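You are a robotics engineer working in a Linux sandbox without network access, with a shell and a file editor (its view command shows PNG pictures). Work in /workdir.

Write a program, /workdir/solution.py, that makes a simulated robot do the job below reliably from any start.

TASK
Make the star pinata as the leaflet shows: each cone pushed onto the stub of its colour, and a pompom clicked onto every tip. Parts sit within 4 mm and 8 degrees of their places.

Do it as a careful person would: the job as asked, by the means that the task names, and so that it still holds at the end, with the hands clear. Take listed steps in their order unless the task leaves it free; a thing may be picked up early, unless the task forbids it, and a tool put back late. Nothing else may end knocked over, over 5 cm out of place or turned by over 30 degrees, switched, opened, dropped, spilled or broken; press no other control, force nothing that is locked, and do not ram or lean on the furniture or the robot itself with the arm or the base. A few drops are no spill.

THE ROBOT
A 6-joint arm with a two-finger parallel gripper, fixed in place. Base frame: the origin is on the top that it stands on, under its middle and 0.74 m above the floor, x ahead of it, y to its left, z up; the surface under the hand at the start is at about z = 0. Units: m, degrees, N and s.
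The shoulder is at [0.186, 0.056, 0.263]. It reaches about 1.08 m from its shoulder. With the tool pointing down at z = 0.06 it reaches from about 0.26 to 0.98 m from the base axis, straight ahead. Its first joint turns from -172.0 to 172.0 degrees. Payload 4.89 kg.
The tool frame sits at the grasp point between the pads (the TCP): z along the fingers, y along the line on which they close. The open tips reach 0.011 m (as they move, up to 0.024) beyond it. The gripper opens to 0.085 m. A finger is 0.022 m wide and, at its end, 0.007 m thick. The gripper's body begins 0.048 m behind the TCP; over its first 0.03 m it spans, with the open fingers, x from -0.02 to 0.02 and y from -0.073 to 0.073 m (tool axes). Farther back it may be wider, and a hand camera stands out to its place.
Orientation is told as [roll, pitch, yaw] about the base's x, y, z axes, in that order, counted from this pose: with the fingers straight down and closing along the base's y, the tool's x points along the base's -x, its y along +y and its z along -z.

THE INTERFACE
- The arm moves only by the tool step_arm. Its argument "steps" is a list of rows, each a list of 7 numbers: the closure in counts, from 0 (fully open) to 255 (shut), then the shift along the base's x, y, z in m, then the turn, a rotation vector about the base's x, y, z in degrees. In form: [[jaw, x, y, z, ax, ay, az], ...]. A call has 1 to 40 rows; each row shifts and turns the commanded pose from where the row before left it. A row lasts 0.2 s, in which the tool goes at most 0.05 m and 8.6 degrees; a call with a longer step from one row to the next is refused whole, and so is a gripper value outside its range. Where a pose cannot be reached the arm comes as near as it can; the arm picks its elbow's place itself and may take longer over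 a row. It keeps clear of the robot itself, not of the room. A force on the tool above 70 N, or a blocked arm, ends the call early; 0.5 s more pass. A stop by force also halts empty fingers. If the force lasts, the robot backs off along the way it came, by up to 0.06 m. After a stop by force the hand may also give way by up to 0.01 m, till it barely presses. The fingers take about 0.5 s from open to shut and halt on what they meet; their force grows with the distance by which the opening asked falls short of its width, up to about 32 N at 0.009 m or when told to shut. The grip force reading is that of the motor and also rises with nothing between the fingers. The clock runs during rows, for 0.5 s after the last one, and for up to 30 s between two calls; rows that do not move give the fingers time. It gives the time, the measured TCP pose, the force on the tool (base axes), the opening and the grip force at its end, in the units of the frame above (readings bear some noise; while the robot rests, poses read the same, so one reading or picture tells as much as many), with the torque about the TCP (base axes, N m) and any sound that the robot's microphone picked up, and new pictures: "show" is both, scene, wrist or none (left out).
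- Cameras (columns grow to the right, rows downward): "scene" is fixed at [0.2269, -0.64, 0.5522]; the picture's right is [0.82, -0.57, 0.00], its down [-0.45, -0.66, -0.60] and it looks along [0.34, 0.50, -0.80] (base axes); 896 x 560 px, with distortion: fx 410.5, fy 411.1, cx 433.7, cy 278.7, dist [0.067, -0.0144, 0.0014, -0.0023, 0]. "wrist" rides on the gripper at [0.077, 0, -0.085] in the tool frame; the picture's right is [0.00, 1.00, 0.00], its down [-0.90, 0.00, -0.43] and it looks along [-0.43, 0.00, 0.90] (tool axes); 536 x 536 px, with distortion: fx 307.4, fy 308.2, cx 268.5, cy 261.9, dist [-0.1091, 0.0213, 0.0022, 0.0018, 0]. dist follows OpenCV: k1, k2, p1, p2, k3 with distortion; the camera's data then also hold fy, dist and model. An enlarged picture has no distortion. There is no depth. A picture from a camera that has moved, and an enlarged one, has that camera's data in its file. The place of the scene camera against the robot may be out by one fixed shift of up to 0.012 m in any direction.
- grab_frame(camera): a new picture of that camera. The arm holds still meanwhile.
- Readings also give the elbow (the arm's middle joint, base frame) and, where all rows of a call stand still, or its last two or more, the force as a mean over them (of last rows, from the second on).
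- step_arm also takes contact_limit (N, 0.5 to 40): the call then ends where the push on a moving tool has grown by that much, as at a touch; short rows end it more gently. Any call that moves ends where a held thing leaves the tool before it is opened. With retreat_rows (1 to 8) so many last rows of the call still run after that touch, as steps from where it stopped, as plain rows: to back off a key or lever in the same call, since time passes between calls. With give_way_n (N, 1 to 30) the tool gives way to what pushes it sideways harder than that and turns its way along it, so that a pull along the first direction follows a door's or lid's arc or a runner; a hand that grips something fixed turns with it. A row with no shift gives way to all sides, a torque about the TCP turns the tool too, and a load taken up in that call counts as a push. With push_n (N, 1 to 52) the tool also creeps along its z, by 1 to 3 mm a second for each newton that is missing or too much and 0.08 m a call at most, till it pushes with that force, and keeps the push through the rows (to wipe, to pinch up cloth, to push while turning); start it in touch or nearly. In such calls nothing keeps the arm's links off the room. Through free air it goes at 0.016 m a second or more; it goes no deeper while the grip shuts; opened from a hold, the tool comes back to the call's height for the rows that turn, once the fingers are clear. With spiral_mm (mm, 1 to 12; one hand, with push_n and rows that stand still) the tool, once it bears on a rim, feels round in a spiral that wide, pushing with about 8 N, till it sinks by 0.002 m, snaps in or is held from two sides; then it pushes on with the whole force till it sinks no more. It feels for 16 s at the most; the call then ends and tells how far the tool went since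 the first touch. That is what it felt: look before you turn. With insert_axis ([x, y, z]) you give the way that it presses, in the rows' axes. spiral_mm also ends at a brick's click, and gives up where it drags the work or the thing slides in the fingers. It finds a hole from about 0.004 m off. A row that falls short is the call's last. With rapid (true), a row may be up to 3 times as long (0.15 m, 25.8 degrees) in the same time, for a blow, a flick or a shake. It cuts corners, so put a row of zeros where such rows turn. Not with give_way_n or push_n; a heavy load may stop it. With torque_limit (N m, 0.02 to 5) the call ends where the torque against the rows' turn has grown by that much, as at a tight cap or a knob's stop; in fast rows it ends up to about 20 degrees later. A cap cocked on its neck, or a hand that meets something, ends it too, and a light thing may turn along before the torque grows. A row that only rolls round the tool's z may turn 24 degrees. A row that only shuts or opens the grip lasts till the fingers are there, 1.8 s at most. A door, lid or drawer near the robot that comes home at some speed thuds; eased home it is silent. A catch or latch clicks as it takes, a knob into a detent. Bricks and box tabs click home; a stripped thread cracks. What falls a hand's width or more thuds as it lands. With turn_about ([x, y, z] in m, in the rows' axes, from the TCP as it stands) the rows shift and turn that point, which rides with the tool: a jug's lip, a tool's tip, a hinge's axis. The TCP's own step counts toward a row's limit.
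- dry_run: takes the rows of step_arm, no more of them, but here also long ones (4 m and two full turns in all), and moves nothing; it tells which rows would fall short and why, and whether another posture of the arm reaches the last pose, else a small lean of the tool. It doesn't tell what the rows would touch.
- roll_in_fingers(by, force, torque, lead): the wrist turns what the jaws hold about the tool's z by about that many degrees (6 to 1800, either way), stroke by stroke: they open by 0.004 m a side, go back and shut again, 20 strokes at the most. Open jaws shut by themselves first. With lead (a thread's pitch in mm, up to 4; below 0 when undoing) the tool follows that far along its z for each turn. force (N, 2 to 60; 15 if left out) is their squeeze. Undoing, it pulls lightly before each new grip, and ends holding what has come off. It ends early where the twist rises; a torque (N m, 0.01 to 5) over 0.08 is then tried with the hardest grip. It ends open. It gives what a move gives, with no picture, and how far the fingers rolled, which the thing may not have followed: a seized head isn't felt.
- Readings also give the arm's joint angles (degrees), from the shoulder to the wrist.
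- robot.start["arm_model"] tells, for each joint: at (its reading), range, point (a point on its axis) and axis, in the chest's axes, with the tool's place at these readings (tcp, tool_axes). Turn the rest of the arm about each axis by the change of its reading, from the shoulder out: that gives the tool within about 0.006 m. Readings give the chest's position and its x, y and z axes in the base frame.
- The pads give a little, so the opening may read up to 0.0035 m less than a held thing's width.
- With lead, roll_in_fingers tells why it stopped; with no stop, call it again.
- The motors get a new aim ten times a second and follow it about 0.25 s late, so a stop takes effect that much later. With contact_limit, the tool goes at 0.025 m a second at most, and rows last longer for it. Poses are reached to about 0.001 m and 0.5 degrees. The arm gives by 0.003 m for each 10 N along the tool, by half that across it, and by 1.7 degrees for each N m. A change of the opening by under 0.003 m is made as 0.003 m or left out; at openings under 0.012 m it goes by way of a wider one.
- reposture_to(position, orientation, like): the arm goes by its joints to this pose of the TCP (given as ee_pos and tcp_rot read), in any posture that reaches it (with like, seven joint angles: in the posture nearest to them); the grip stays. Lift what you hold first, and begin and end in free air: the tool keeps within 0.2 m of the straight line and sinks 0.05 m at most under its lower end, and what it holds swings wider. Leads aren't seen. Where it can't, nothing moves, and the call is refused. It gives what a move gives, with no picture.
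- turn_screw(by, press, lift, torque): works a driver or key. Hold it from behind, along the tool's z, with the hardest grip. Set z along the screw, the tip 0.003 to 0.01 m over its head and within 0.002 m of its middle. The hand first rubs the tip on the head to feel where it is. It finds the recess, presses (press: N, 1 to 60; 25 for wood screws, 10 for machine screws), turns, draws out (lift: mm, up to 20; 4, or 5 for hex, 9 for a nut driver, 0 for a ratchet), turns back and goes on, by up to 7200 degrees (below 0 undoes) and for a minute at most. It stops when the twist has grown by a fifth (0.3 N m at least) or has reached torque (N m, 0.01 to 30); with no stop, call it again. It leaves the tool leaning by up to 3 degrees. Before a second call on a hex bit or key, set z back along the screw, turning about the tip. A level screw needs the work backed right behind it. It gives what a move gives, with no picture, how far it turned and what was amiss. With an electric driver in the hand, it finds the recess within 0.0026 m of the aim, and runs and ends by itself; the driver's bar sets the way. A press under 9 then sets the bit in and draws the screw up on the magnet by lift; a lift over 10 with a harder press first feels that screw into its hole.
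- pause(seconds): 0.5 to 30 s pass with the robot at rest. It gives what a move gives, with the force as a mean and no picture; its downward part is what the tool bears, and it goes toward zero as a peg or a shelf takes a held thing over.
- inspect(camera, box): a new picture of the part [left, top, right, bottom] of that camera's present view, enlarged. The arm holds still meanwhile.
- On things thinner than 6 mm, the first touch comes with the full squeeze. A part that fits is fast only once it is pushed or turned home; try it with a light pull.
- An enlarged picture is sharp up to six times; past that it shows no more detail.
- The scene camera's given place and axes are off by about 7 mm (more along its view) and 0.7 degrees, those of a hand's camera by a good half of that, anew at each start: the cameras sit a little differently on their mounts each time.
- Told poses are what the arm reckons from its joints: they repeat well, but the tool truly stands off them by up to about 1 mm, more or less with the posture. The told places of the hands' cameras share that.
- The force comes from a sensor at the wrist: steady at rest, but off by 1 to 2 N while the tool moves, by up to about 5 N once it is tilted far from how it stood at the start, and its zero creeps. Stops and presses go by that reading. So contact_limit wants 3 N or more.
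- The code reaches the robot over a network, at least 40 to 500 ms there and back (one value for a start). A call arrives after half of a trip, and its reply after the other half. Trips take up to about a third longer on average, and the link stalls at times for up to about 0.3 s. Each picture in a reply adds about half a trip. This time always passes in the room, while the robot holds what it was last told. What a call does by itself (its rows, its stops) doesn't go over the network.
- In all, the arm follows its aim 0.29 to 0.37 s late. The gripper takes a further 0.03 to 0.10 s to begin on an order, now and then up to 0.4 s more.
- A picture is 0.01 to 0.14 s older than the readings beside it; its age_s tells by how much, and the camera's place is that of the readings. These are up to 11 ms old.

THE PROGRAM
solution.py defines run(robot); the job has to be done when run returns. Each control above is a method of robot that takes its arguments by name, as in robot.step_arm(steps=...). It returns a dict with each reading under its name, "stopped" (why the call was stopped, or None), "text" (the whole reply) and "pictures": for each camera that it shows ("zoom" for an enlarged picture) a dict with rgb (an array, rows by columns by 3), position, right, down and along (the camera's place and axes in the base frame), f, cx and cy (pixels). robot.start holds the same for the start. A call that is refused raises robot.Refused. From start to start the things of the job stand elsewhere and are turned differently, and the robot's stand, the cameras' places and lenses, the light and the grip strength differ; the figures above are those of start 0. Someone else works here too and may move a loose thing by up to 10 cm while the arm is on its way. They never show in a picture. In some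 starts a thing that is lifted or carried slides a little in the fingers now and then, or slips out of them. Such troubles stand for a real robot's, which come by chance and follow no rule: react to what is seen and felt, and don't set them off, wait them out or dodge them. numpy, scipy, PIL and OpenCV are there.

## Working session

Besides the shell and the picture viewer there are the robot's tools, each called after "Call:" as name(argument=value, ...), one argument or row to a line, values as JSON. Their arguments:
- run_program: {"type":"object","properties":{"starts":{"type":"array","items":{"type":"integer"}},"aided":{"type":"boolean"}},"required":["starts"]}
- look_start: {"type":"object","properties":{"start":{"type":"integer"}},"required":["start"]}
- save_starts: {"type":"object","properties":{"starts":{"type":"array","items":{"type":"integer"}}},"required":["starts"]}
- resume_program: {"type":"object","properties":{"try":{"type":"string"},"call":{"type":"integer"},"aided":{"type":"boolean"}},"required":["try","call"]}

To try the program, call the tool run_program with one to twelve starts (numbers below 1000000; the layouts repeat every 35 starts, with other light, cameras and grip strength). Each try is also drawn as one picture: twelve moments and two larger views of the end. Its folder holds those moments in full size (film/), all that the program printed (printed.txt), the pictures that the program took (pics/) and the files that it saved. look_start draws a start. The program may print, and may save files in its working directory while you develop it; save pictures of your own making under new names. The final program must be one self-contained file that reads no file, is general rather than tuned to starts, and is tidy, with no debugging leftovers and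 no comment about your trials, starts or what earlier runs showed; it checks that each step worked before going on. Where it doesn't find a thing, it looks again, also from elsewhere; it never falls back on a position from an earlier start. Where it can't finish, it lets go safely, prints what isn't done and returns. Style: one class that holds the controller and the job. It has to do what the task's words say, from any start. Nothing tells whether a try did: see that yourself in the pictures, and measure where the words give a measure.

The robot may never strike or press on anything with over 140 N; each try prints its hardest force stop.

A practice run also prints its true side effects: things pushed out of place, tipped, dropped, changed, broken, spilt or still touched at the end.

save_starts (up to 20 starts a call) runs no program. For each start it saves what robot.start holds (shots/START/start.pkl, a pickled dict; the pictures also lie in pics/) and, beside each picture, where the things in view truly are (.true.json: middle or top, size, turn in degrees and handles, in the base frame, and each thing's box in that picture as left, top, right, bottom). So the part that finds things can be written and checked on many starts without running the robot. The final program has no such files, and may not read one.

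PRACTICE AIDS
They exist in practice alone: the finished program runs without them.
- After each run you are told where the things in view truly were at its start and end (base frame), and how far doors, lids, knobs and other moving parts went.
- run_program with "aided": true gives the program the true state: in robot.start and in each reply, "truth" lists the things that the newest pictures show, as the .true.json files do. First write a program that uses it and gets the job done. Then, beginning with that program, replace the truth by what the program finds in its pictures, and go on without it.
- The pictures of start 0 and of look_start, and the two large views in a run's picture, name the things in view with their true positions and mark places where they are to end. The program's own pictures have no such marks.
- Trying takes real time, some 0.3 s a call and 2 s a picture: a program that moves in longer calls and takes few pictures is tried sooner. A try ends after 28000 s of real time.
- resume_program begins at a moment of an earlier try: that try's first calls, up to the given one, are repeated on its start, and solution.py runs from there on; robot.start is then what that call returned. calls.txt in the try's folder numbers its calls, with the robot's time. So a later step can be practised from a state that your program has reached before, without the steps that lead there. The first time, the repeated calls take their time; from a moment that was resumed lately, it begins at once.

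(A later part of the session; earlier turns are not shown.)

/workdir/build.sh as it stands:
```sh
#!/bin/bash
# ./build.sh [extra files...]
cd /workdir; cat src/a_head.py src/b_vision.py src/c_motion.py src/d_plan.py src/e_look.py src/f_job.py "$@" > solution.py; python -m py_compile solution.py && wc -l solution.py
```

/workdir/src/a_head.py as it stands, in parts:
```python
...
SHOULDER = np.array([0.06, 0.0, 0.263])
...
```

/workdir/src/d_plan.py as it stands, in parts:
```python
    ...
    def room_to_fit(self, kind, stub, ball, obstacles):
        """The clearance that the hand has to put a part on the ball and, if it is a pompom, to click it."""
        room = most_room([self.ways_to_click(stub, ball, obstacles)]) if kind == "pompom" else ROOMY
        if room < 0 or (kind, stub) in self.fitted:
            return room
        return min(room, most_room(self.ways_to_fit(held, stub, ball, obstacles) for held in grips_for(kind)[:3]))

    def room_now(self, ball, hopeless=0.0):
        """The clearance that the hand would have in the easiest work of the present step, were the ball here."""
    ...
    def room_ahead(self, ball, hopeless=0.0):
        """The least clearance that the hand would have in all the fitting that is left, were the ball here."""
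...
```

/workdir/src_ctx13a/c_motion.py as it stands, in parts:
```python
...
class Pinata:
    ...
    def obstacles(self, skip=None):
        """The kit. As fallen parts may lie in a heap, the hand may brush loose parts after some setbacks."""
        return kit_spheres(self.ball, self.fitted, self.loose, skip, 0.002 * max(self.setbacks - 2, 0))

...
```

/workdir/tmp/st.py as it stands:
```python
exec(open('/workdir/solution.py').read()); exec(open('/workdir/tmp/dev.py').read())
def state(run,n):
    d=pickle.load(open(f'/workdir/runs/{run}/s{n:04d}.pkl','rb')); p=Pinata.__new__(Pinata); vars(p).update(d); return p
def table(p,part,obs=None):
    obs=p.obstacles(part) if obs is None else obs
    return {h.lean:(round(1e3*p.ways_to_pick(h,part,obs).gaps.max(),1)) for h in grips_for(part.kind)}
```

View /workdir/runs/066_start130/film.png

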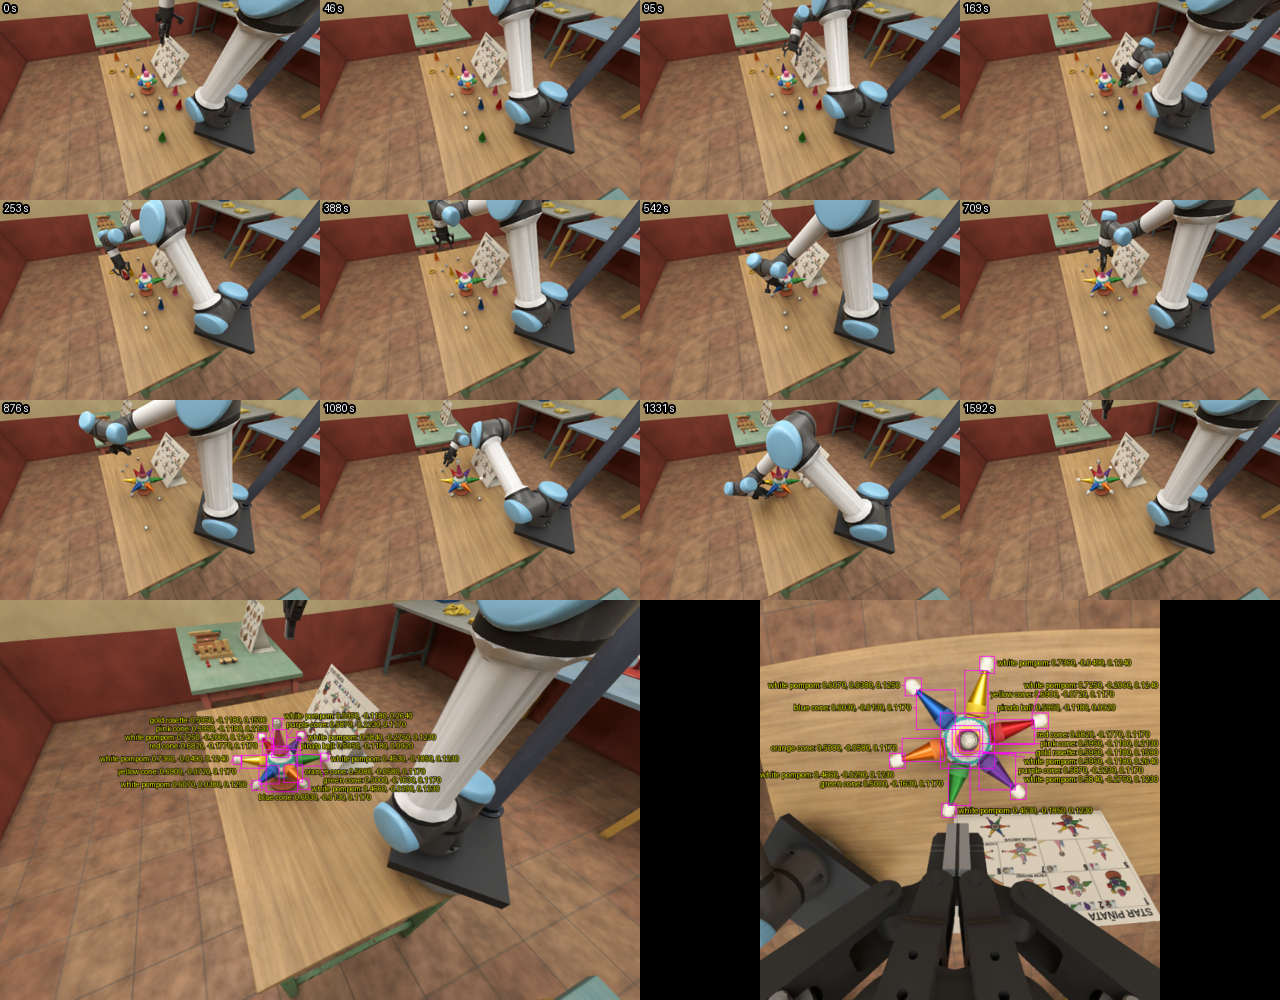

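```bash
cd /workdir && ./build.sh && ls runs/066_start130/s0*.pkl | head -5; cat > tmp/r3.py <<'EOF'
exec(open('/workdir/tmp/st.py').read())
for n in (359,367,386):
    p=state('066_start130',n)
    part=[q for q in p.loose if q.kind=='cone' and q.colour=='orange'][0]
    print(n,part.base, np.linalg.norm((part.base-SHOULDER)[:2]), part.range, part.score, table(p,part))
    print(p.room_to_fit('cone','orange',p.ball,p.obstacles('orange')), p.room_ahead(p.ball), p.room_now(p.ball))
EOF
python tmp/r3.py
```

```text
2057 solution.py
runs/066_start130/s0359.pkl
runs/066_start130/s0367.pkl
runs/066_start130/s0386.pkl
runs/066_start130/s0437.pkl
runs/066_start130/s0494.pkl
359 [ 1.0398 -0.431   0.    ] 1.0704119164090156 0.6750908891444527 0.8307329317269077 {52: np.float64(-1000.0), 59: np.float64(-1000.0), 43: np.float64(-1000.0), 34: np.float64(-1000.0), 49: np.float64(-1000.0), 72: np.float64(-1000.0), 86: np.float64(-1000.0), 102: np.float64(-1000.0), 118: np.float64(-1000.0), 134: np.float64(-1000.0), -86: np.float64(-1000.0), -102: np.float64(-1000.0)}
0.014 0.014 0.0
367 [ 1.0361 -0.4316  0.    ] 1.0672821160030181 0.39125968520615517 0.9030091947617721 {52: np.float64(-1000.0), 59: np.float64(-1000.0), 43: np.float64(-1000.0), 34: np.float64(-1000.0), 49: np.float64(3.4), 72: np.float64(-1000.0), 86: np.float64(-1000.0), 102: np.float64(-1000.0), 118: np.float64(-1000.0), 134: np.float64(-1000.0), -86: np.float64(-1000.0), -102: np.float64(-1000.0)}
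0.014 0.014 0.003392230281911296
386 [ 1.0361 -0.4316  0.    ] 1.0672821160030181 0.39125968520615517 0.9030091947617721 {52: np.float64(-1000.0), 59: np.float64(-1000.0), 43: np.float64(-1000.0), 34: np.float64(-1000.0), 49: np.float64(20.2), 72: np.float64(-1000.0), 86: np.float64(-1000.0), 102: np.float64(-1000.0), 118: np.float64(-1000.0), 134: np.float64(-1000.0), -86: np.float64(-1000.0), -102: np.float64(-1000.0)}
0.014 0.014 0.014
```

```bash
cd /workdir && grep -vE "fit_piece|refit|landing|look_at_ball|slide" runs/065_start135/log.txt | cut -c1-150 | sed -n 1,75p; echo; grep -vE "fit_piece|refit|landing|look_at_ball|slide" runs/065_start147/log.txt | cut -c1-150 | awk -F'[][]' '($2>200 && $2<620) || ($2>1200 && $2<1330) || ($2>1540 && $2<1640)'
```

```text
[0] ---- call 0 fitted 0 clicked 0
[14]   leaflet [1, 2, 3] [529.0, -112.6] 358.8 share 0.64 d 0.265
[14] survey ([('cone', 'purple'), ('cone', 'green'), ('cone', 'red')], (0.62,))
[44]   leaflet [4, 5, 6, 7, 8] [522.6, -119.8] -0.7 share 0.86 d 0.256
[44] survey -> (5, [])
[44]   leaflet [4, 5, 6, 7, 8] [522.6, -119.8] -0.7 share 0.86 d 0.256
[55]   leaflet [9, 10] [530.1, -102.3] -1.2 share 0.62 d 0.268
[55] find_room -> ('leaflet', array([ 0.53 , -0.102]), -1, 15, [])
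[107] calibrate -> ([-3.1, 3.2, 2.4], array([-0.08,  0.01, -0.18]))
[123] pick ('cone', 'blue', 'upright', [899.4, -517.4], 52, ())
[136] pick -> (0.0399, 5.8)
[136] SETBACK there is no spot to set the cone down ['<genexpr>:1922', 'relocate:1902', 'g:2106', 'set_down:1701']
[136] ---- call 80 fitted 0 clicked 0
[160] set_down -> [668.2, -187.6]
[160] ---- call 89 fitted 0 clicked 0
[176]   examine 31 [966.0, -503.5] upright 0
[176] pick ('pompom', 'white', 'upright', [966.0, -503.5], 42, ())
[189] SETBACK the pompom is not where it was ['free:1915', 'relocate:1900', 'g:2106', 'pick:1631']
[189] ---- call 103 fitted 0 clicked 0
[198] survey ([('pompom', 'white')], (0.42, array([ 0.966 , -0.5035,  0.    ])))
[204] survey -> (1, [])
[204] swing_leaflet ([530.1, -102.3], np.float64(-1.2), 0.0, np.float64(7.0))
[227] swing_leaflet -> [568.8, 89.6, 392.1]
[227] ---- call 122 fitted 0 clicked 0
[227] survey ([], (0.62,))
[259]   leaflet [36, 37, 38, 39, 40] [542.1, -70.7] 352.8 share 0.73 d 0.310
[259] survey -> (5, [])
[259]   leaflet [36, 37, 38, 39, 40] [542.1, -70.7] 352.8 share 0.73 d 0.310
[270]   leaflet [41, 42] [544.2, -65.3] 352.8 share 0.68 d 0.314
[270] find_room -> ('leaflet', array([ 0.544, -0.065]), 353, 15, [])
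[278] shift_ball (True, [444.7, -366.8], 165, 'to', [404.7, -366.8], 165, 17.8)
[325] ---- call 159 fitted 0 clicked 0
[336] pick ('cone', 'green', 'upright', [721.8, -326.7], 52, ())
[354] pick -> (0.0393, 5.9)
[354] SETBACK there is no spot to set the cone down ['<genexpr>:1922', 'relocate:1902', 'g:2106', 'set_down:1701']
[354] ---- call 180 fitted 0 clicked 0
[373] CUT [-67.5  33.2 143.8 146.5  45.4  49.7] stopped in row 16: the force on the tool changed by as much as was asked; the commanded pose now lies 
[376] set_down -> [443.9, -108.5]
[376] ---- call 189 fitted 0 clicked 0
[384] survey ([], (0.42, array([ 0.966 , -0.5035,  0.    ])))
[389] survey -> (1, [])
[396] pick ('cone', 'orange', 'upright', [310.3, -429.8], 52, ())
[415] pick -> (0.0399, 6.3)
[424] set_down -> [270.0, -420.5]
[424] ---- call 217 fitted 0 clicked 0
[430] survey ([], (0.42, array([ 0.966 , -0.5035,  0.    ])))
[436] survey -> (1, [])
[441] pick ('cone', 'pink', 'upright', [613.2, -368.7], 52, ())
[454] pick -> (0.0393, 5.1)
[454] SETBACK there is no spot to set the cone down ['<genexpr>:1922', 'relocate:1902', 'g:2106', 'set_down:1701']
[454] ---- call 238 fitted 0 clicked 0
[475] set_down -> [614.3, -316.0]
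[475] ---- call 247 fitted 0 clicked 0
[482] survey ([], (0.42, array([ 0.966 , -0.5035,  0.    ])))
[488] survey -> (1, [])
[494]   examine 68 [1016.6, -483.1] upright 0
[494] pick ('pompom', 'white', 'upright', [1016.6, -483.1], 52, ())
[511] pick -> (0.0235, 18.4)
[523] set_down -> [783.7, -259.2]
[523] ---- call 277 fitted 0 clicked 0
[530] survey ([], (0.42, array([ 0.966 , -0.5035,  0.    ])))
[535] survey -> (1, [])
[541] pick ('cone', 'green', 'upright', [445.3, -107.0], 52, ('green',))
[556] pick -> (0.0399, 6.8)
[556] fit ('cone', 'green')
[606] ---- call 331 fitted 1 clicked 0
[617] pick ('cone', 'red', 'upright', [545.0, -222.5], 43, ('red',))
[638] pick -> (0.0403, 6.6)
[638] fit ('cone', 'red')
[701] ---- call 394 fitted 2 clicked 0
[713] pick ('cone', 'purple', 'upright', [235.7, -353.5], 34, ('purple',))
[732] pick -> (0.0399, 6.4)
[732] fit ('cone', 'purple')
[785] ---- call 450 fitted 3 clicked 0
[800] pick ('cone', 'yellow', 'upright', [204.4, -176.1], 52, ('yellow',))

[208] ---- call 128 fitted 0 clicked 0
[220]   examine 35 [990.5, -478.1] upright 0
[220] pick ('pompom', 'white', 'upright', [990.5, -478.1], 42, ())
[244] pick -> (0.0237, 28.6)
[244] SETBACK there is no spot to set the pompom down ['free:1915', 'relocate:1902', 'g:2106', 'set_down:1701']
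[244] ---- call 152 fitted 0 clicked 0
[248] SETBACK the pompom has slipped from the fingers ['send:1001', 'note:993', 'note:993', 'note:992']
[254] shift_ball (True, [624.7, -333.7], 187, 'to', [564.7, -373.7], 177, 17.8)
[281]   make_room cpu 5
[281] ---- call 174 fitted 0 clicked 0
[291] pick ('cone', 'orange', 'upright', [443.3, -384.5], 52, ())
[304] pick -> (0.0393, 13.1)
[314] set_down -> [298.9, -353.6]
[314] ---- call 197 fitted 0 clicked 0
[326] pick ('cone', 'yellow', 'upright', [500.5, -299.9], 43, ())
[343] pick -> (0.0387, 10.6)
[356] CUT [-31.1  38.8 109.5 113.  116.5 -32.4] stopped in row 16: the force on the tool changed by as much as was asked; the commanded pose now lies 
[359] set_down -> [432.8, -200.8]
[359] ---- call 222 fitted 0 clicked 0
[372] pick ('cone', 'purple', 'upright', [361.8, -260.8], 43, ('purple',))
[388] pick -> (0.0395, 13.6)
[388] fit ('cone', 'purple')
[434] ---- call 276 fitted 1 clicked 0
[448] pick ('cone', 'pink', 'upright', [792.8, -391.0], 52, ())
[460] pick -> (0.0393, 10.4)
[467] CUT [-46.2  74.   36.   63.1  63.8  22.7] stopped in row 16: the force on the tool changed by as much as was asked; the commanded pose now lies 
[470] set_down -> [708.6, -319.6]
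[470] ---- call 298 fitted 1 clicked 0
[483] pick ('cone', 'red', 'upright', [874.3, -405.0], 43, ())
[498] pick -> (0.0393, 13.1)
[498] SETBACK there is no spot to set the cone down ['<genexpr>:1922', 'relocate:1902', 'g:2106', 'set_down:1701']
[498] ---- call 319 fitted 1 clicked 0
[515] CUT [-65.1  54.8  72.1  84.3  93.2  -3.7] stopped in row 16: the force on the tool changed by as much as was asked; the commanded pose now lies 
[518] set_down -> [406.2, -459.7]
[518] ---- call 328 fitted 1 clicked 0
[533] pick ('cone', 'green', 'upright', [971.8, -382.1], 34, ())
[557] pick -> (0.0395, 16.5)
[574] set_down -> [785.9, -378.3]
[574] ---- call 355 fitted 1 clicked 0
[585] pick ('cone', 'green', 'upright', [786.2, -375.9], 52, ('green',))
[597] pick -> (0.0387, 6.4)
[597] fit ('cone', 'green')
[1222] heard snap
[1224] press_top -> snap
[1224] ---- call 836 fitted 9 clicked 1
[1236]   examine 140 [869.5, -520.2] lying -22
[1236] SETBACK no pompom can be reached ['advance:2099', 'advance:2014', 'fetch:1980', 'choose:1365']
[1236] ---- call 846 fitted 9 clicked 1
[1250]   examine 144 [869.6, -520.4] lying -22
[1250] pick ('pompom', 'white', 'upright', [873.3, -521.8], 42, ())
[1272] pick -> (0.0304, 42.6)
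[1287] set_down -> [783.5, -308.4]
[1287] ---- call 874 fitted 9 clicked 1
[1300]   examine 149 [808.3, -494.0] upright 0
[1300] pick ('pompom', 'white', 'upright', [808.3, -494.0], 42, ('red',))
[1320] pick -> (0.0237, 28.5)
[1320] fit ('pompom', 'red')
[1321]   rings 151 [0.1, 0.3] 0.23
[1544] click ('green', 0.006)
[1552] heard snap
[1552] ---- call 1064 fitted 12 clicked 4
[1565]   examine 182 [785.5, -306.6] lying 174
[1565] SETBACK no pompom can be reached ['advance:2099', 'advance:2014', 'fetch:1980', 'choose:1365']
[1565] ---- call 1074 fitted 12 clicked 4
[1578]   examine 186 [785.9, -306.5] lying 174
[1578] pick ('pompom', 'white', 'upright', [782.0, -306.1], 42, ())
[1597] pick -> (0.0299, 41.9)
[1605] set_down -> [770.2, -295.9]
[1605] ---- call 1101 fitted 12 clicked 4
[1618]   examine 191 [770.4, -304.6] lying 145
[1618] pick ('pompom', 'white', 'lying', [770.4, -304.6], 90, ('yellow',))
[1634] pick -> (0.0239, 24.7)
```

```bash
cd /workdir && ./build.sh && python tmp/lint.py && cp solution.py tmp/solution_067.py
```

```text
2057 solution.py
unused top ['run']
attrs never read []
unused methods []
unused methods ['__init__']
no doc ['__init__']
long funcs []
long lines []
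```

Call:
run_program(
  starts=[165,140,141,142,143,144,145,146,148,150,151,152],
)

```text
start 165: the program ran to its end; ended at 3031 s after 1904 calls; force stops 0; side effects: pn pom1 on the floor; picture: runs/067_start165/film.png
truly, at the start (base frame, m): pinata ball middle [0.557, -0.142, 0.092], turned -55.0 degrees; red cone middle [0.276, -0.063, 0.05], turned 112.0 degrees; yellow cone middle [0.767, -0.262, 0.05], turned 71.0 degrees; blue cone middle [0.393, -0.015, 0.05], turned -35.0 degrees; orange cone middle [1.036, -0.431, 0.05], turned -124.0 degrees; green cone middle [0.305, 0.198, 0.05], turned 179.0 degrees; purple cone middle [0.692, -0.354, 0.05], turned 52.0 degrees; pink cone middle [0.341, -0.19, 0.05], turned -162.0 degrees; gold rosette middle [0.963, -0.239, 0.005], turned -168.0 degrees; white pompom middle [0.837, -0.517, 0.013], turned 141.0 degrees; white pompom middle [0.878, -0.281, 0.013], turned 61.0 degrees; white pompom middle [0.887, -0.366, 0.013], turned 65.0 degrees; white pompom middle [0.475, 0.076, 0.013], turned -46.0 degrees; white pompom middle [0.429, -0.085, 0.013], turned -114.0 degrees; white pompom middle [0.641, -0.038, 0.013], turned 94.0 degrees; white pompom middle [0.42, 0.173, 0.013], turned -59.0 degrees
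truly, at the end (base frame, m): pinata ball middle [0.577, -0.148, 0.092], turned -35.0 degrees; red cone middle [0.665, -0.207, 0.117], turned -140.0 degrees; yellow cone middle [0.672, -0.102, 0.117], turned 110.0 degrees; blue cone middle [0.587, -0.043, 0.117], turned 172.0 degrees; orange cone middle [0.491, -0.087, 0.117], turned 51.0 degrees; green cone middle [0.482, -0.193, 0.117], turned 120.0 degrees; purple cone middle [0.57, -0.252, 0.117], turned 155.0 degrees; pink cone middle [0.578, -0.147, 0.213], turned -122.0 degrees; gold rosette middle [0.577, -0.147, 0.159], turned -179.0 degrees; white pompom middle [0.591, 0.009, 0.123], turned -9.0 degrees; white pompom middle [0.718, -0.079, 0.124], turned 102.0 degrees; white pompom middle [0.566, -0.304, 0.124], turned -40.0 degrees; white pompom middle [0.578, -0.147, 0.264], turned -125.0 degrees; white pompom middle [0.708, -0.235, 0.124], turned -127.0 degrees; white pompom middle [0.436, -0.215, 0.123], turned -45.0 degrees; leaflet middle [0.471, -0.476, 0.133], turned 136.0 degrees
Not finished, as no pompom can be reached. Not done: pompom on orange.

start 140: the program ran to its end; ended at 2422 s after 1346 calls; force stops 0; side effects: none; picture: runs/067_start140/film.png
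truly, at the start (base frame, m): pinata ball middle [0.53, -0.23, 0.092], turned -163.0 degrees; red cone middle [0.776, -0.393, 0.05], turned 167.0 degrees; yellow cone middle [0.365, -0.447, 0.05], turned 172.0 degrees; blue cone middle [0.57, -0.399, 0.05], turned 97.0 degrees; orange cone middle [0.456, -0.373, 0.05], turned -93.0 degrees; green cone middle [0.825, -0.214, 0.05], turned -24.0 degrees; purple cone middle [0.245, -0.533, 0.05], turned 176.0 degrees; pink cone middle [0.729, -0.214, 0.05], turned 102.0 degrees; gold rosette middle [0.569, -0.532, 0.005], turned 81.0 degrees; white pompom middle [0.141, -0.428, 0.013], turned 30.0 degrees; white pompom middle [0.384, -0.379, 0.013], turned 104.0 degrees; white pompom middle [0.498, -0.433, 0.013], turned 177.0 degrees; white pompom middle [0.901, -0.326, 0.013], turned 157.0 degrees; white pompom middle [0.852, -0.499, 0.013], turned -122.0 degrees; white pompom middle [0.934, -0.463, 0.013], turned -138.0 degrees; white pompom middle [0.951, -0.326, 0.013], turned 26.0 degrees
truly, at the end (base frame, m): pinata ball middle [0.548, -0.334, 0.092], turned -173.0 degrees; red cone middle [0.443, -0.348, 0.117], turned 102.0 degrees; yellow cone middle [0.508, -0.432, 0.117], turned -10.0 degrees; blue cone middle [0.611, -0.418, 0.117], turned 4.0 degrees; orange cone middle [0.652, -0.321, 0.117], turned -83.0 degrees; green cone middle [0.588, -0.237, 0.117], turned -24.0 degrees; purple cone middle [0.484, -0.251, 0.117], turned -134.0 degrees; pink cone middle [0.548, -0.334, 0.213], turned 63.0 degrees; gold rosette middle [0.548, -0.334, 0.159], turned 91.0 degrees; white pompom middle [0.392, -0.355, 0.123], turned 102.0 degrees; white pompom middle [0.548, -0.334, 0.264], turned 123.0 degrees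; white pompom middle [0.608, -0.19, 0.124], turned -85.0 degrees; white pompom middle [0.488, -0.479, 0.123], turned -21.0 degrees; white pompom middle [0.453, -0.21, 0.125], turned 23.0 degrees; white pompom middle [0.703, -0.315, 0.124], turned -83.0 degrees; white pompom middle [0.642, -0.459, 0.125], turned -135.0 degrees

start 141: the program ran to its end; ended at 1017 s after 609 calls; force stops 0; side effects: pn rosette is still touched; picture: runs/067_start141/film.png
truly, at the start (base frame, m): pinata ball middle [0.523, -0.483, 0.092], turned -45.0 degrees; red cone middle [0.353, -0.493, 0.05], turned -86.0 degrees; yellow cone middle [0.475, -0.956, 0.05], turned -41.0 degrees; blue cone middle [0.399, -0.244, 0.05], turned -155.0 degrees; orange cone middle [0.337, -0.79, 0.05], turned -107.0 degrees; green cone middle [0.371, -0.37, 0.05], turned 115.0 degrees; purple cone middle [0.282, -0.699, 0.05], turned 20.0 degrees; pink cone middle [0.546, -0.252, 0.05], turned 125.0 degrees; gold rosette middle [0.486, -0.732, 0.005], turned 118.0 degrees; white pompom middle [0.478, -0.826, 0.013], turned 72.0 degrees; white pompom middle [0.563, -0.705, 0.013], turned 123.0 degrees; white pompom middle [0.407, -0.782, 0.013], turned -70.0 degrees; white pompom middle [0.446, -0.113, 0.013], turned -86.0 degrees; white pompom middle [0.306, -0.416, 0.013], turned 51.0 degrees; white pompom middle [0.245, -0.328, 0.013], turned -117.0 degrees; white pompom middle [0.373, -0.147, 0.013], turned -51.0 degrees
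truly, at the end (base frame, m): pinata ball middle [0.504, -0.461, 0.092], turned -14.0 degrees; red cone middle [0.606, -0.488, 0.117], turned -115.0 degrees; yellow cone middle [0.577, -0.386, 0.117], turned 93.0 degrees; blue cone middle [0.474, -0.36, 0.117], turned -153.0 degrees; orange cone middle [0.402, -0.436, 0.118], turned -106.0 degrees; green cone middle [0.43, -0.536, 0.117], turned -49.0 degrees; purple cone middle [0.532, -0.562, 0.118], turned 23.0 degrees; pink cone middle [0.546, -0.252, 0.05], turned 125.0 degrees; gold rosette middle [0.36, -0.467, 0.408], turned 26.0 degrees; white pompom middle [0.478, -0.826, 0.013], turned 72.0 degrees; white pompom middle [0.563, -0.705, 0.013], turned 123.0 degrees; white pompom middle [0.407, -0.782, 0.013], turned -70.0 degrees; white pompom middle [0.446, -0.113, 0.013], turned -86.0 degrees; white pompom middle [0.306, -0.416, 0.013], turned 51.0 degrees; white pompom middle [0.245, -0.328, 0.013], turned -117.0 degrees; white pompom middle [0.373, -0.147, 0.013], turned -51.0 degrees
Not finished, as there is no spot to set the rosette down. Not done: rosette on pink, cone on pink, pompom on pink, pompom on green, pompom on purple, pompom on red, pompom on yellow, pompom on blue, pompom on orange.

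start 142: the program ran to its end; ended at 1723 s after 1060 calls; force stops 0; side effects: none; picture: runs/067_start142/film.png
truly, at the start (base frame, m): pinata ball middle [0.583, 0.071, 0.092], turned 58.0 degrees; red cone middle [0.718, 0.171, 0.05], turned -123.0 degrees; yellow cone middle [0.382, -0.009, 0.05], turned 56.0 degrees; blue cone middle [0.739, 0.295, 0.05], turned 66.0 degrees; orange cone middle [0.581, -0.11, 0.05], turned -130.0 degrees; green cone middle [0.536, 0.198, 0.05], turned 45.0 degrees; purple cone middle [0.306, -0.335, 0.05], turned -61.0 degrees; pink cone middle [0.8, 0.381, 0.05], turned 5.0 degrees; gold rosette middle [0.467, -0.057, 0.005], turned -72.0 degrees; white pompom middle [0.57, -0.192, 0.013], turned 73.0 degrees; white pompom middle [0.314, -0.157, 0.013], turned -61.0 degrees; white pompom middle [0.519, -0.145, 0.013], turned -177.0 degrees; white pompom middle [0.736, 0.006, 0.013], turned 165.0 degrees; white pompom middle [0.854, 0.253, 0.013], turned -151.0 degrees; white pompom middle [0.979, 0.192, 0.013], turned 85.0 degrees; white pompom middle [0.658, 0.335, 0.013], turned 114.0 degrees
truly, at the end (base frame, m): pinata ball middle [0.583, 0.066, 0.092], turned 47.0 degrees; red cone middle [0.656, 0.143, 0.117], turned 141.0 degrees; yellow cone middle [0.552, 0.167, 0.117], turned 21.0 degrees; blue cone middle [0.481, 0.09, 0.117], turned 81.0 degrees; orange cone middle [0.511, -0.01, 0.117], turned -47.0 degrees; green cone middle [0.613, -0.035, 0.117], turned 150.0 degrees; purple cone middle [0.686, 0.041, 0.117], turned -104.0 degrees; pink cone middle [0.583, 0.066, 0.213], turned -29.0 degrees; gold rosette middle [0.583, 0.066, 0.159], turned -53.0 degrees; white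 pompom middle [0.626, -0.084, 0.124], turned -56.0 degrees; white pompom middle [0.735, 0.028, 0.124], turned 81.0 degrees; white pompom middle [0.583, 0.066, 0.264], turned -157.0 degrees; white pompom middle [0.431, 0.102, 0.123], turned -105.0 degrees; white pompom middle [0.536, 0.216, 0.123], turned -158.0 degrees; white pompom middle [0.476, -0.048, 0.123], turned -105.0 degrees; white pompom middle [0.691, 0.18, 0.123], turned -103.0 degrees

start 143: the program ran to its end; ended at 1600 s after 1102 calls; force stops 0; side effects: none; picture: runs/067_start143/film.png
truly, at the start (base frame, m): pinata ball middle [0.675, -0.062, 0.092], turned 27.0 degrees; red cone middle [0.53, 0.085, 0.05], turned 155.0 degrees; yellow cone middle [1.015, -0.421, 0.05], turned 90.0 degrees; blue cone middle [0.593, -0.179, 0.05], turned -63.0 degrees; orange cone middle [0.505, -0.213, 0.05], turned -53.0 degrees; green cone middle [0.497, -0.112, 0.05], turned -122.0 degrees; purple cone middle [0.87, -0.445, 0.05], turned -118.0 degrees; pink cone middle [0.404, 0.11, 0.05], turned 152.0 degrees; gold rosette middle [0.911, -0.219, 0.005], turned 0.0 degrees; white pompom middle [0.628, -0.236, 0.013], turned 142.0 degrees; white pompom middle [0.794, -0.217, 0.013], turned 128.0 degrees; white pompom middle [0.831, -0.092, 0.013], turned 174.0 degrees; white pompom middle [0.513, 0.271, 0.013], turned -79.0 degrees; white pompom middle [0.35, -0.135, 0.013], turned -44.0 degrees; white pompom middle [0.449, 0.254, 0.013], turned -34.0 degrees; white pompom middle [0.342, 0.146, 0.013], turned 50.0 degrees
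truly, at the end (base frame, m): pinata ball middle [0.689, -0.064, 0.092], turned 30.0 degrees; red cone middle [0.78, -0.011, 0.117], turned -61.0 degrees; yellow cone middle [0.689, 0.041, 0.117], turned -179.0 degrees; blue cone middle [0.597, -0.012, 0.117], turned -51.0 degrees; orange cone middle [0.599, -0.117, 0.117], turned -74.0 degrees; green cone middle [0.689, -0.169, 0.117], turned -176.0 degrees; purple cone middle [0.781, -0.115, 0.117], turned -73.0 degrees; pink cone middle [0.689, -0.064, 0.213], turned 115.0 degrees; gold rosette middle [0.689, -0.064, 0.159], turned -1.0 degrees; white pompom middle [0.688, -0.221, 0.123], turned -26.0 degrees; white pompom middle [0.826, -0.139, 0.124], turned 59.0 degrees; white pompom middle [0.555, -0.144, 0.124], turned -61.0 degrees; white pompom middle [0.689, 0.093, 0.124], turned -176.0 degrees; white pompom middle [0.824, 0.016, 0.125], turned 119.0 degrees; white pompom middle [0.553, 0.013, 0.123], turned -109.0 degrees; white pompom middle [0.689, -0.064, 0.264], turned 3.0 degrees

start 144: the program ran to its end; ended at 1703 s after 1051 calls; force stops 0; side effects: none; picture: runs/067_start144/film.png
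truly, at the start (base frame, m): pinata ball middle [0.338, -0.456, 0.092], turned 3.0 degrees; red cone middle [0.473, -0.533, 0.05], turned 146.0 degrees; yellow cone middle [0.341, -0.717, 0.05], turned -121.0 degrees; blue cone middle [0.401, -0.307, 0.05], turned 18.0 degrees; orange cone middle [0.431, -0.765, 0.05], turned -61.0 degrees; green cone middle [0.486, -0.259, 0.05], turned -109.0 degrees; purple cone middle [0.325, -0.921, 0.05], turned -100.0 degrees; pink cone middle [0.515, -0.344, 0.05], turned 5.0 degrees; gold rosette middle [0.178, -0.731, 0.005], turned -89.0 degrees; white pompom middle [0.295, -0.596, 0.013], turned -174.0 degrees; white pompom middle [0.517, -0.606, 0.013], turned -109.0 degrees; white pompom middle [0.414, -0.594, 0.013], turned -65.0 degrees; white pompom middle [0.513, -0.201, 0.013], turned -56.0 degrees; white pompom middle [0.571, -0.295, 0.013], turned 72.0 degrees; white pompom middle [0.217, -0.34, 0.013], turned 128.0 degrees; white pompom middle [0.183, -0.518, 0.013], turned 84.0 degrees
truly, at the end (base frame, m): pinata ball middle [0.396, -0.458, 0.092], turned 2.0 degrees; red cone middle [0.501, -0.453, 0.117], turned -77.0 degrees; yellow cone middle [0.444, -0.364, 0.117], turned -45.0 degrees; blue cone middle [0.339, -0.369, 0.117], turned -163.0 degrees; orange cone middle [0.291, -0.462, 0.117], turned 91.0 degrees; green cone middle [0.345, -0.55, 0.117], turned -75.0 degrees; purple cone middle [0.453, -0.546, 0.117], turned 17.0 degrees; pink cone middle [0.395, -0.458, 0.213], turned -3.0 degrees; gold rosette middle [0.395, -0.458, 0.159], turned -68.0 degrees; white pompom middle [0.32, -0.595, 0.123], turned -24.0 degrees; white pompom middle [0.552, -0.449, 0.124], turned -118.0 degrees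; white pompom middle [0.467, -0.318, 0.124], turned -31.0 degrees; white pompom middle [0.395, -0.458, 0.264], turned -52.0 degrees; white pompom middle [0.239, -0.464, 0.124], turned 33.0 degrees; white pompom middle [0.481, -0.589, 0.123], turned -150.0 degrees; white pompom middle [0.31, -0.326, 0.123], turned -161.0 degrees

start 145: the program ran to its end; ended at 1448 s after 1050 calls; force stops 0; side effects: none; picture: runs/067_start145/film.png
truly, at the start (base frame, m): pinata ball middle [0.509, -0.278, 0.092], turned 1.0 degrees; red cone middle [0.696, -0.375, 0.05], turned -133.0 degrees; yellow cone middle [0.178, -0.318, 0.05], turned 144.0 degrees; blue cone middle [0.896, -0.427, 0.05], turned -102.0 degrees; orange cone middle [0.603, -0.45, 0.05], turned -83.0 degrees; green cone middle [0.901, -0.331, 0.05], turned -9.0 degrees; purple cone middle [0.38, -0.409, 0.05], turned -166.0 degrees; pink cone middle [0.439, -0.161, 0.05], turned -31.0 degrees; gold rosette middle [0.326, -0.332, 0.005], turned 94.0 degrees; white pompom middle [0.359, -0.255, 0.013], turned 164.0 degrees; white pompom middle [0.264, -0.41, 0.013], turned 153.0 degrees; white pompom middle [0.343, -0.138, 0.013], turned -161.0 degrees; white pompom middle [0.644, -0.14, 0.013], turned 115.0 degrees; white pompom middle [0.818, -0.282, 0.013], turned -63.0 degrees; white pompom middle [0.636, -0.365, 0.013], turned -21.0 degrees; white pompom middle [0.548, -0.093, 0.013], turned -87.0 degrees
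truly, at the end (base frame, m): pinata ball middle [0.509, -0.285, 0.092], turned 4.0 degrees; red cone middle [0.615, -0.277, 0.117], turned 3.0 degrees; yellow cone middle [0.555, -0.19, 0.117], turned 150.0 degrees; blue cone middle [0.451, -0.198, 0.117], turned -3.0 degrees; orange cone middle [0.404, -0.293, 0.117], turned 82.0 degrees; green cone middle [0.464, -0.38, 0.117], turned -30.0 degrees; purple cone middle [0.568, -0.372, 0.117], turned 48.0 degrees; pink cone middle [0.51, -0.285, 0.213], turned -39.0 degrees; gold rosette middle [0.509, -0.284, 0.159], turned 117.0 degrees; white pompom middle [0.442, -0.426, 0.123], turned -19.0 degrees; white pompom middle [0.666, -0.273, 0.123], turned 70.0 degrees; white pompom middle [0.422, -0.155, 0.124], turned -94.0 degrees; white pompom middle [0.353, -0.298, 0.123], turned 103.0 degrees; white pompom middle [0.51, -0.285, 0.264], turned -81.0 degrees; white pompom middle [0.597, -0.415, 0.124], turned 46.0 degrees; white pompom middle [0.577, -0.144, 0.124], turned 167.0 degrees

start 146: the program ran to its end; ended at 3134 s after 1944 calls; force stops 0; side effects: pn pom3 on the floor; picture: runs/067_start146/film.png
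truly, at the start (base frame, m): pinata ball middle [0.452, -0.23, 0.092], turned 69.0 degrees; red cone middle [0.866, -0.503, 0.05], turned 76.0 degrees; yellow cone middle [0.512, -0.372, 0.05], turned -45.0 degrees; blue cone middle [0.648, -0.278, 0.05], turned 85.0 degrees; orange cone middle [0.23, -0.287, 0.05], turned -118.0 degrees; green cone middle [0.821, -0.36, 0.05], turned 127.0 degrees; purple cone middle [0.334, -0.414, 0.05], turned 98.0 degrees; pink cone middle [1.021, -0.33, 0.05], turned 81.0 degrees; gold rosette middle [0.232, -0.387, 0.005], turned 139.0 degrees; white pompom middle [0.105, -0.501, 0.013], turned 33.0 degrees; white pompom middle [0.313, -0.152, 0.013], turned 8.0 degrees; white pompom middle [0.577, -0.465, 0.013], turned -154.0 degrees; white pompom middle [0.682, -0.456, 0.013], turned 108.0 degrees; white pompom middle [0.846, -0.439, 0.013], turned -49.0 degrees; white pompom middle [0.934, -0.257, 0.013], turned -99.0 degrees; white pompom middle [0.633, -0.389, 0.013], turned -174.0 degrees
truly, at the end (base frame, m): pinata ball middle [0.422, -0.291, 0.092], turned 49.0 degrees; red cone middle [0.49, -0.211, 0.117], turned 133.0 degrees; yellow cone middle [0.387, -0.192, 0.117], turned -131.0 degrees; blue cone middle [0.319, -0.272, 0.117], turned 91.0 degrees; orange cone middle [0.353, -0.371, 0.117], turned 50.0 degrees; green cone middle [0.457, -0.39, 0.117], turned -165.0 degrees; purple cone middle [0.526, -0.31, 0.117], turned 75.0 degrees; pink cone middle [0.422, -0.291, 0.213], turned 61.0 degrees; gold rosette middle [0.422, -0.291, 0.159], turned 169.0 degrees; white pompom middle [0.523, -0.172, 0.125], turned -43.0 degrees; white pompom middle [0.576, -0.32, 0.123], turned -81.0 degrees; white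 pompom middle [0.37, -0.144, 0.125], turned 171.0 degrees; white pompom middle [0.529, -0.668, -0.728], turned 6.0 degrees; white pompom middle [0.32, -0.41, 0.123], turned -46.0 degrees; white pompom middle [0.475, -0.439, 0.123], turned -172.0 degrees; white pompom middle [0.422, -0.291, 0.264], turned -170.0 degrees
Not finished, as no pompom can be reached. Not done: pompom on blue.

start 148: the program ran to its end; ended at 1763 s after 1145 calls; force stops 0; side effects: none; picture: runs/067_start148/film.png
truly, at the start (base frame, m): pinata ball middle [0.548, -0.27, 0.092], turned -4.0 degrees; red cone middle [1.046, -0.188, 0.05], turned 152.0 degrees; yellow cone middle [0.287, -0.247, 0.05], turned -69.0 degrees; blue cone middle [0.769, -0.051, 0.05], turned -81.0 degrees; orange cone middle [0.382, -0.201, 0.05], turned -106.0 degrees; green cone middle [0.94, -0.386, 0.05], turned -58.0 degrees; purple cone middle [0.513, -0.133, 0.05], turned -127.0 degrees; pink cone middle [0.784, -0.316, 0.05], turned -5.0 degrees; gold rosette middle [0.42, -0.405, 0.005], turned 19.0 degrees; white pompom middle [0.252, -0.428, 0.013], turned -91.0 degrees; white pompom middle [0.274, -0.338, 0.013], turned -97.0 degrees; white pompom middle [0.291, -0.177, 0.013], turned -100.0 degrees; white pompom middle [0.678, -0.168, 0.013], turned 168.0 degrees; white pompom middle [0.829, -0.224, 0.013], turned -82.0 degrees; white pompom middle [0.685, -0.359, 0.013], turned -112.0 degrees; white pompom middle [0.954, 0.001, 0.013], turned 95.0 degrees
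truly, at the end (base frame, m): pinata ball middle [0.548, -0.265, 0.092], turned -3.0 degrees; red cone middle [0.654, -0.27, 0.117], turned 99.0 degrees; yellow cone middle [0.607, -0.177, 0.117], turned -38.0 degrees; blue cone middle [0.501, -0.171, 0.117], turned -77.0 degrees; orange cone middle [0.443, -0.258, 0.117], turned 19.0 degrees; green cone middle [0.491, -0.354, 0.117], turned 147.0 degrees; purple cone middle [0.595, -0.359, 0.117], turned 15.0 degrees; pink cone middle [0.549, -0.265, 0.213], turned -14.0 degrees; gold rosette middle [0.549, -0.265, 0.159], turned 40.0 degrees; white pompom middle [0.549, -0.265, 0.264], turned -49.0 degrees; white pompom middle [0.705, -0.273, 0.124], turned -141.0 degrees; white pompom middle [0.637, -0.135, 0.124], turned -131.0 degrees; white pompom middle [0.464, -0.397, 0.124], turned 155.0 degrees; white pompom middle [0.477, -0.125, 0.123], turned 42.0 degrees; white pompom middle [0.618, -0.405, 0.123], turned 39.0 degrees; white pompom middle [0.392, -0.255, 0.123], turned 144.0 degrees

start 150: the program ran to its end; ended at 1836 s after 1207 calls; force stops 0; side effects: none; picture: runs/067_start150/film.png
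truly, at the start (base frame, m): pinata ball middle [0.767, -0.249, 0.092], turned -164.0 degrees; red cone middle [1.055, -0.17, 0.05], turned 78.0 degrees; yellow cone middle [0.477, -0.183, 0.05], turned 144.0 degrees; blue cone middle [0.585, -0.262, 0.05], turned 4.0 degrees; orange cone middle [0.284, -0.493, 0.05], turned -40.0 degrees; green cone middle [0.604, -0.176, 0.05], turned -143.0 degrees; purple cone middle [0.257, -0.228, 0.05], turned 73.0 degrees; pink cone middle [1.053, -0.318, 0.05], turned -34.0 degrees; gold rosette middle [0.309, -0.396, 0.005], turned -51.0 degrees; white pompom middle [0.566, -0.413, 0.013], turned 55.0 degrees; white pompom middle [0.093, -0.428, 0.013], turned -176.0 degrees; white pompom middle [0.509, -0.448, 0.013], turned 49.0 degrees; white pompom middle [0.669, -0.403, 0.013], turned 139.0 degrees; white pompom middle [0.629, -0.512, 0.013], turned -28.0 degrees; white pompom middle [0.958, -0.375, 0.013], turned 137.0 degrees; white pompom middle [0.75, -0.371, 0.013], turned -21.0 degrees
truly, at the end (base frame, m): pinata ball middle [0.61, -0.311, 0.092], turned -174.0 degrees; red cone middle [0.505, -0.321, 0.117], turned -96.0 degrees; yellow cone middle [0.567, -0.407, 0.117], turned -22.0 degrees; blue cone middle [0.671, -0.397, 0.117], turned -138.0 degrees; orange cone middle [0.715, -0.299, 0.117], turned 107.0 degrees; green cone middle [0.654, -0.215, 0.117], turned 144.0 degrees; purple cone middle [0.548, -0.226, 0.117], turned 60.0 degrees; pink cone middle [0.61, -0.311, 0.213], turned 17.0 degrees; gold rosette middle [0.61, -0.312, 0.159], turned -20.0 degrees; white pompom middle [0.546, -0.454, 0.125], turned 160.0 degrees; white pompom middle [0.454, -0.325, 0.124], turned -83.0 degrees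; white pompom middle [0.61, -0.311, 0.264], turned 59.0 degrees; white pompom middle [0.676, -0.169, 0.124], turned 155.0 degrees; white pompom middle [0.518, -0.185, 0.125], turned 32.0 degrees; white pompom middle [1.036, -0.327, 0.013], turned 138.0 degrees; white pompom middle [0.766, -0.293, 0.124], turned -87.0 degrees
Not finished, as no pompom can be reached. Not done: pompom on blue.

start 151: the program ran to its end; ended at 1949 s after 1106 calls; force stops 0; side effects: none; picture: runs/067_start151/film.png
truly, at the start (base frame, m): pinata ball middle [0.327, -0.604, 0.092], turned -47.0 degrees; red cone middle [0.119, -0.294, 0.05], turned -21.0 degrees; yellow cone middle [0.496, -0.9, 0.05], turned 54.0 degrees; blue cone middle [0.325, -0.085, 0.05], turned 101.0 degrees; orange cone middle [0.307, -0.757, 0.05], turned 148.0 degrees; green cone middle [0.226, -0.388, 0.05], turned 24.0 degrees; purple cone middle [0.349, -0.873, 0.05], turned 33.0 degrees; pink cone middle [0.321, -0.337, 0.05], turned 92.0 degrees; gold rosette middle [0.25, -0.858, 0.005], turned -85.0 degrees; white pompom middle [0.265, -0.967, 0.013], turned -70.0 degrees; white pompom middle [0.531, -0.429, 0.013], turned 147.0 degrees; white pompom middle [0.477, -0.656, 0.013], turned -119.0 degrees; white pompom middle [0.408, -0.466, 0.013], turned 65.0 degrees; white pompom middle [0.332, -0.427, 0.013], turned -169.0 degrees; white pompom middle [0.447, -0.4, 0.013], turned -28.0 degrees; white pompom middle [0.462, -0.325, 0.013], turned -41.0 degrees
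truly, at the end (base frame, m): pinata ball middle [0.371, -0.543, 0.092], turned -37.0 degrees; red cone middle [0.455, -0.606, 0.117], turned 65.0 degrees; yellow cone middle [0.468, -0.502, 0.117], turned 109.0 degrees; blue cone middle [0.383, -0.438, 0.117], turned 82.0 degrees; orange cone middle [0.287, -0.479, 0.117], turned 69.0 degrees; green cone middle [0.274, -0.584, 0.117], turned 117.0 degrees; purple cone middle [0.359, -0.648, 0.117], turned 78.0 degrees; pink cone middle [0.371, -0.543, 0.213], turned 102.0 degrees; gold rosette middle [0.371, -0.543, 0.159], turned -75.0 degrees; white pompom middle [0.246, -0.448, 0.123], turned -124.0 degrees; white pompom middle [0.371, -0.543, 0.264], turned 137.0 degrees; white pompom middle [0.389, -0.387, 0.123], turned -151.0 degrees; white pompom middle [0.227, -0.604, 0.123], turned -41.0 degrees; white pompom middle [0.516, -0.483, 0.123], turned -49.0 degrees; white pompom middle [0.496, -0.637, 0.123], turned 57.0 degrees; white pompom middle [0.353, -0.699, 0.123], turned 1.0 degrees

start 152: the program ran to its end; ended at 1558 s after 1027 calls; force stops 0; side effects: none; picture: runs/067_start152/film.png
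truly, at the start (base frame, m): pinata ball middle [0.559, -0.486, 0.092], turned 105.0 degrees; red cone middle [0.881, -0.514, 0.05], turned 137.0 degrees; yellow cone middle [0.429, -0.289, 0.05], turned -112.0 degrees; blue cone middle [0.969, -0.396, 0.05], turned 149.0 degrees; orange cone middle [0.366, -0.479, 0.05], turned 178.0 degrees; green cone middle [0.695, -0.34, 0.05], turned 35.0 degrees; purple cone middle [0.136, -0.296, 0.05], turned 29.0 degrees; pink cone middle [0.776, -0.423, 0.05], turned -77.0 degrees; gold rosette middle [0.341, -0.177, 0.005], turned 92.0 degrees; white pompom middle [0.262, -0.451, 0.013], turned -60.0 degrees; white pompom middle [0.358, -0.299, 0.013], turned 26.0 degrees; white pompom middle [0.087, -0.407, 0.013], turned 170.0 degrees; white pompom middle [0.412, -0.354, 0.013], turned 70.0 degrees; white pompom middle [0.602, -0.217, 0.013], turned -2.0 degrees; white pompom middle [0.702, -0.258, 0.013], turned 38.0 degrees; white pompom middle [0.655, -0.206, 0.013], turned 78.0 degrees
truly, at the end (base frame, m): pinata ball middle [0.518, -0.44, 0.092], turned 108.0 degrees; red cone middle [0.486, -0.341, 0.117], turned -159.0 degrees; yellow cone middle [0.415, -0.419, 0.117], turned -114.0 degrees; blue cone middle [0.448, -0.519, 0.117], turned -38.0 degrees; orange cone middle [0.551, -0.54, 0.117], turned 16.0 degrees; green cone middle [0.621, -0.463, 0.117], turned 100.0 degrees; purple cone middle [0.588, -0.362, 0.117], turned -38.0 degrees; pink cone middle [0.518, -0.441, 0.213], turned -94.0 degrees; gold rosette middle [0.518, -0.441, 0.159], turned 94.0 degrees; white pompom middle [0.469, -0.292, 0.124], turned 11.0 degrees; white pompom middle [0.622, -0.323, 0.124], turned 32.0 degrees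; white pompom middle [0.518, -0.441, 0.264], turned -98.0 degrees; white pompom middle [0.671, -0.474, 0.125], turned 62.0 degrees; white pompom middle [0.414, -0.557, 0.123], turned -10.0 degrees; white pompom middle [0.365, -0.409, 0.123], turned 80.0 degrees; white pompom middle [0.566, -0.589, 0.125], turned -145.0 degrees
```

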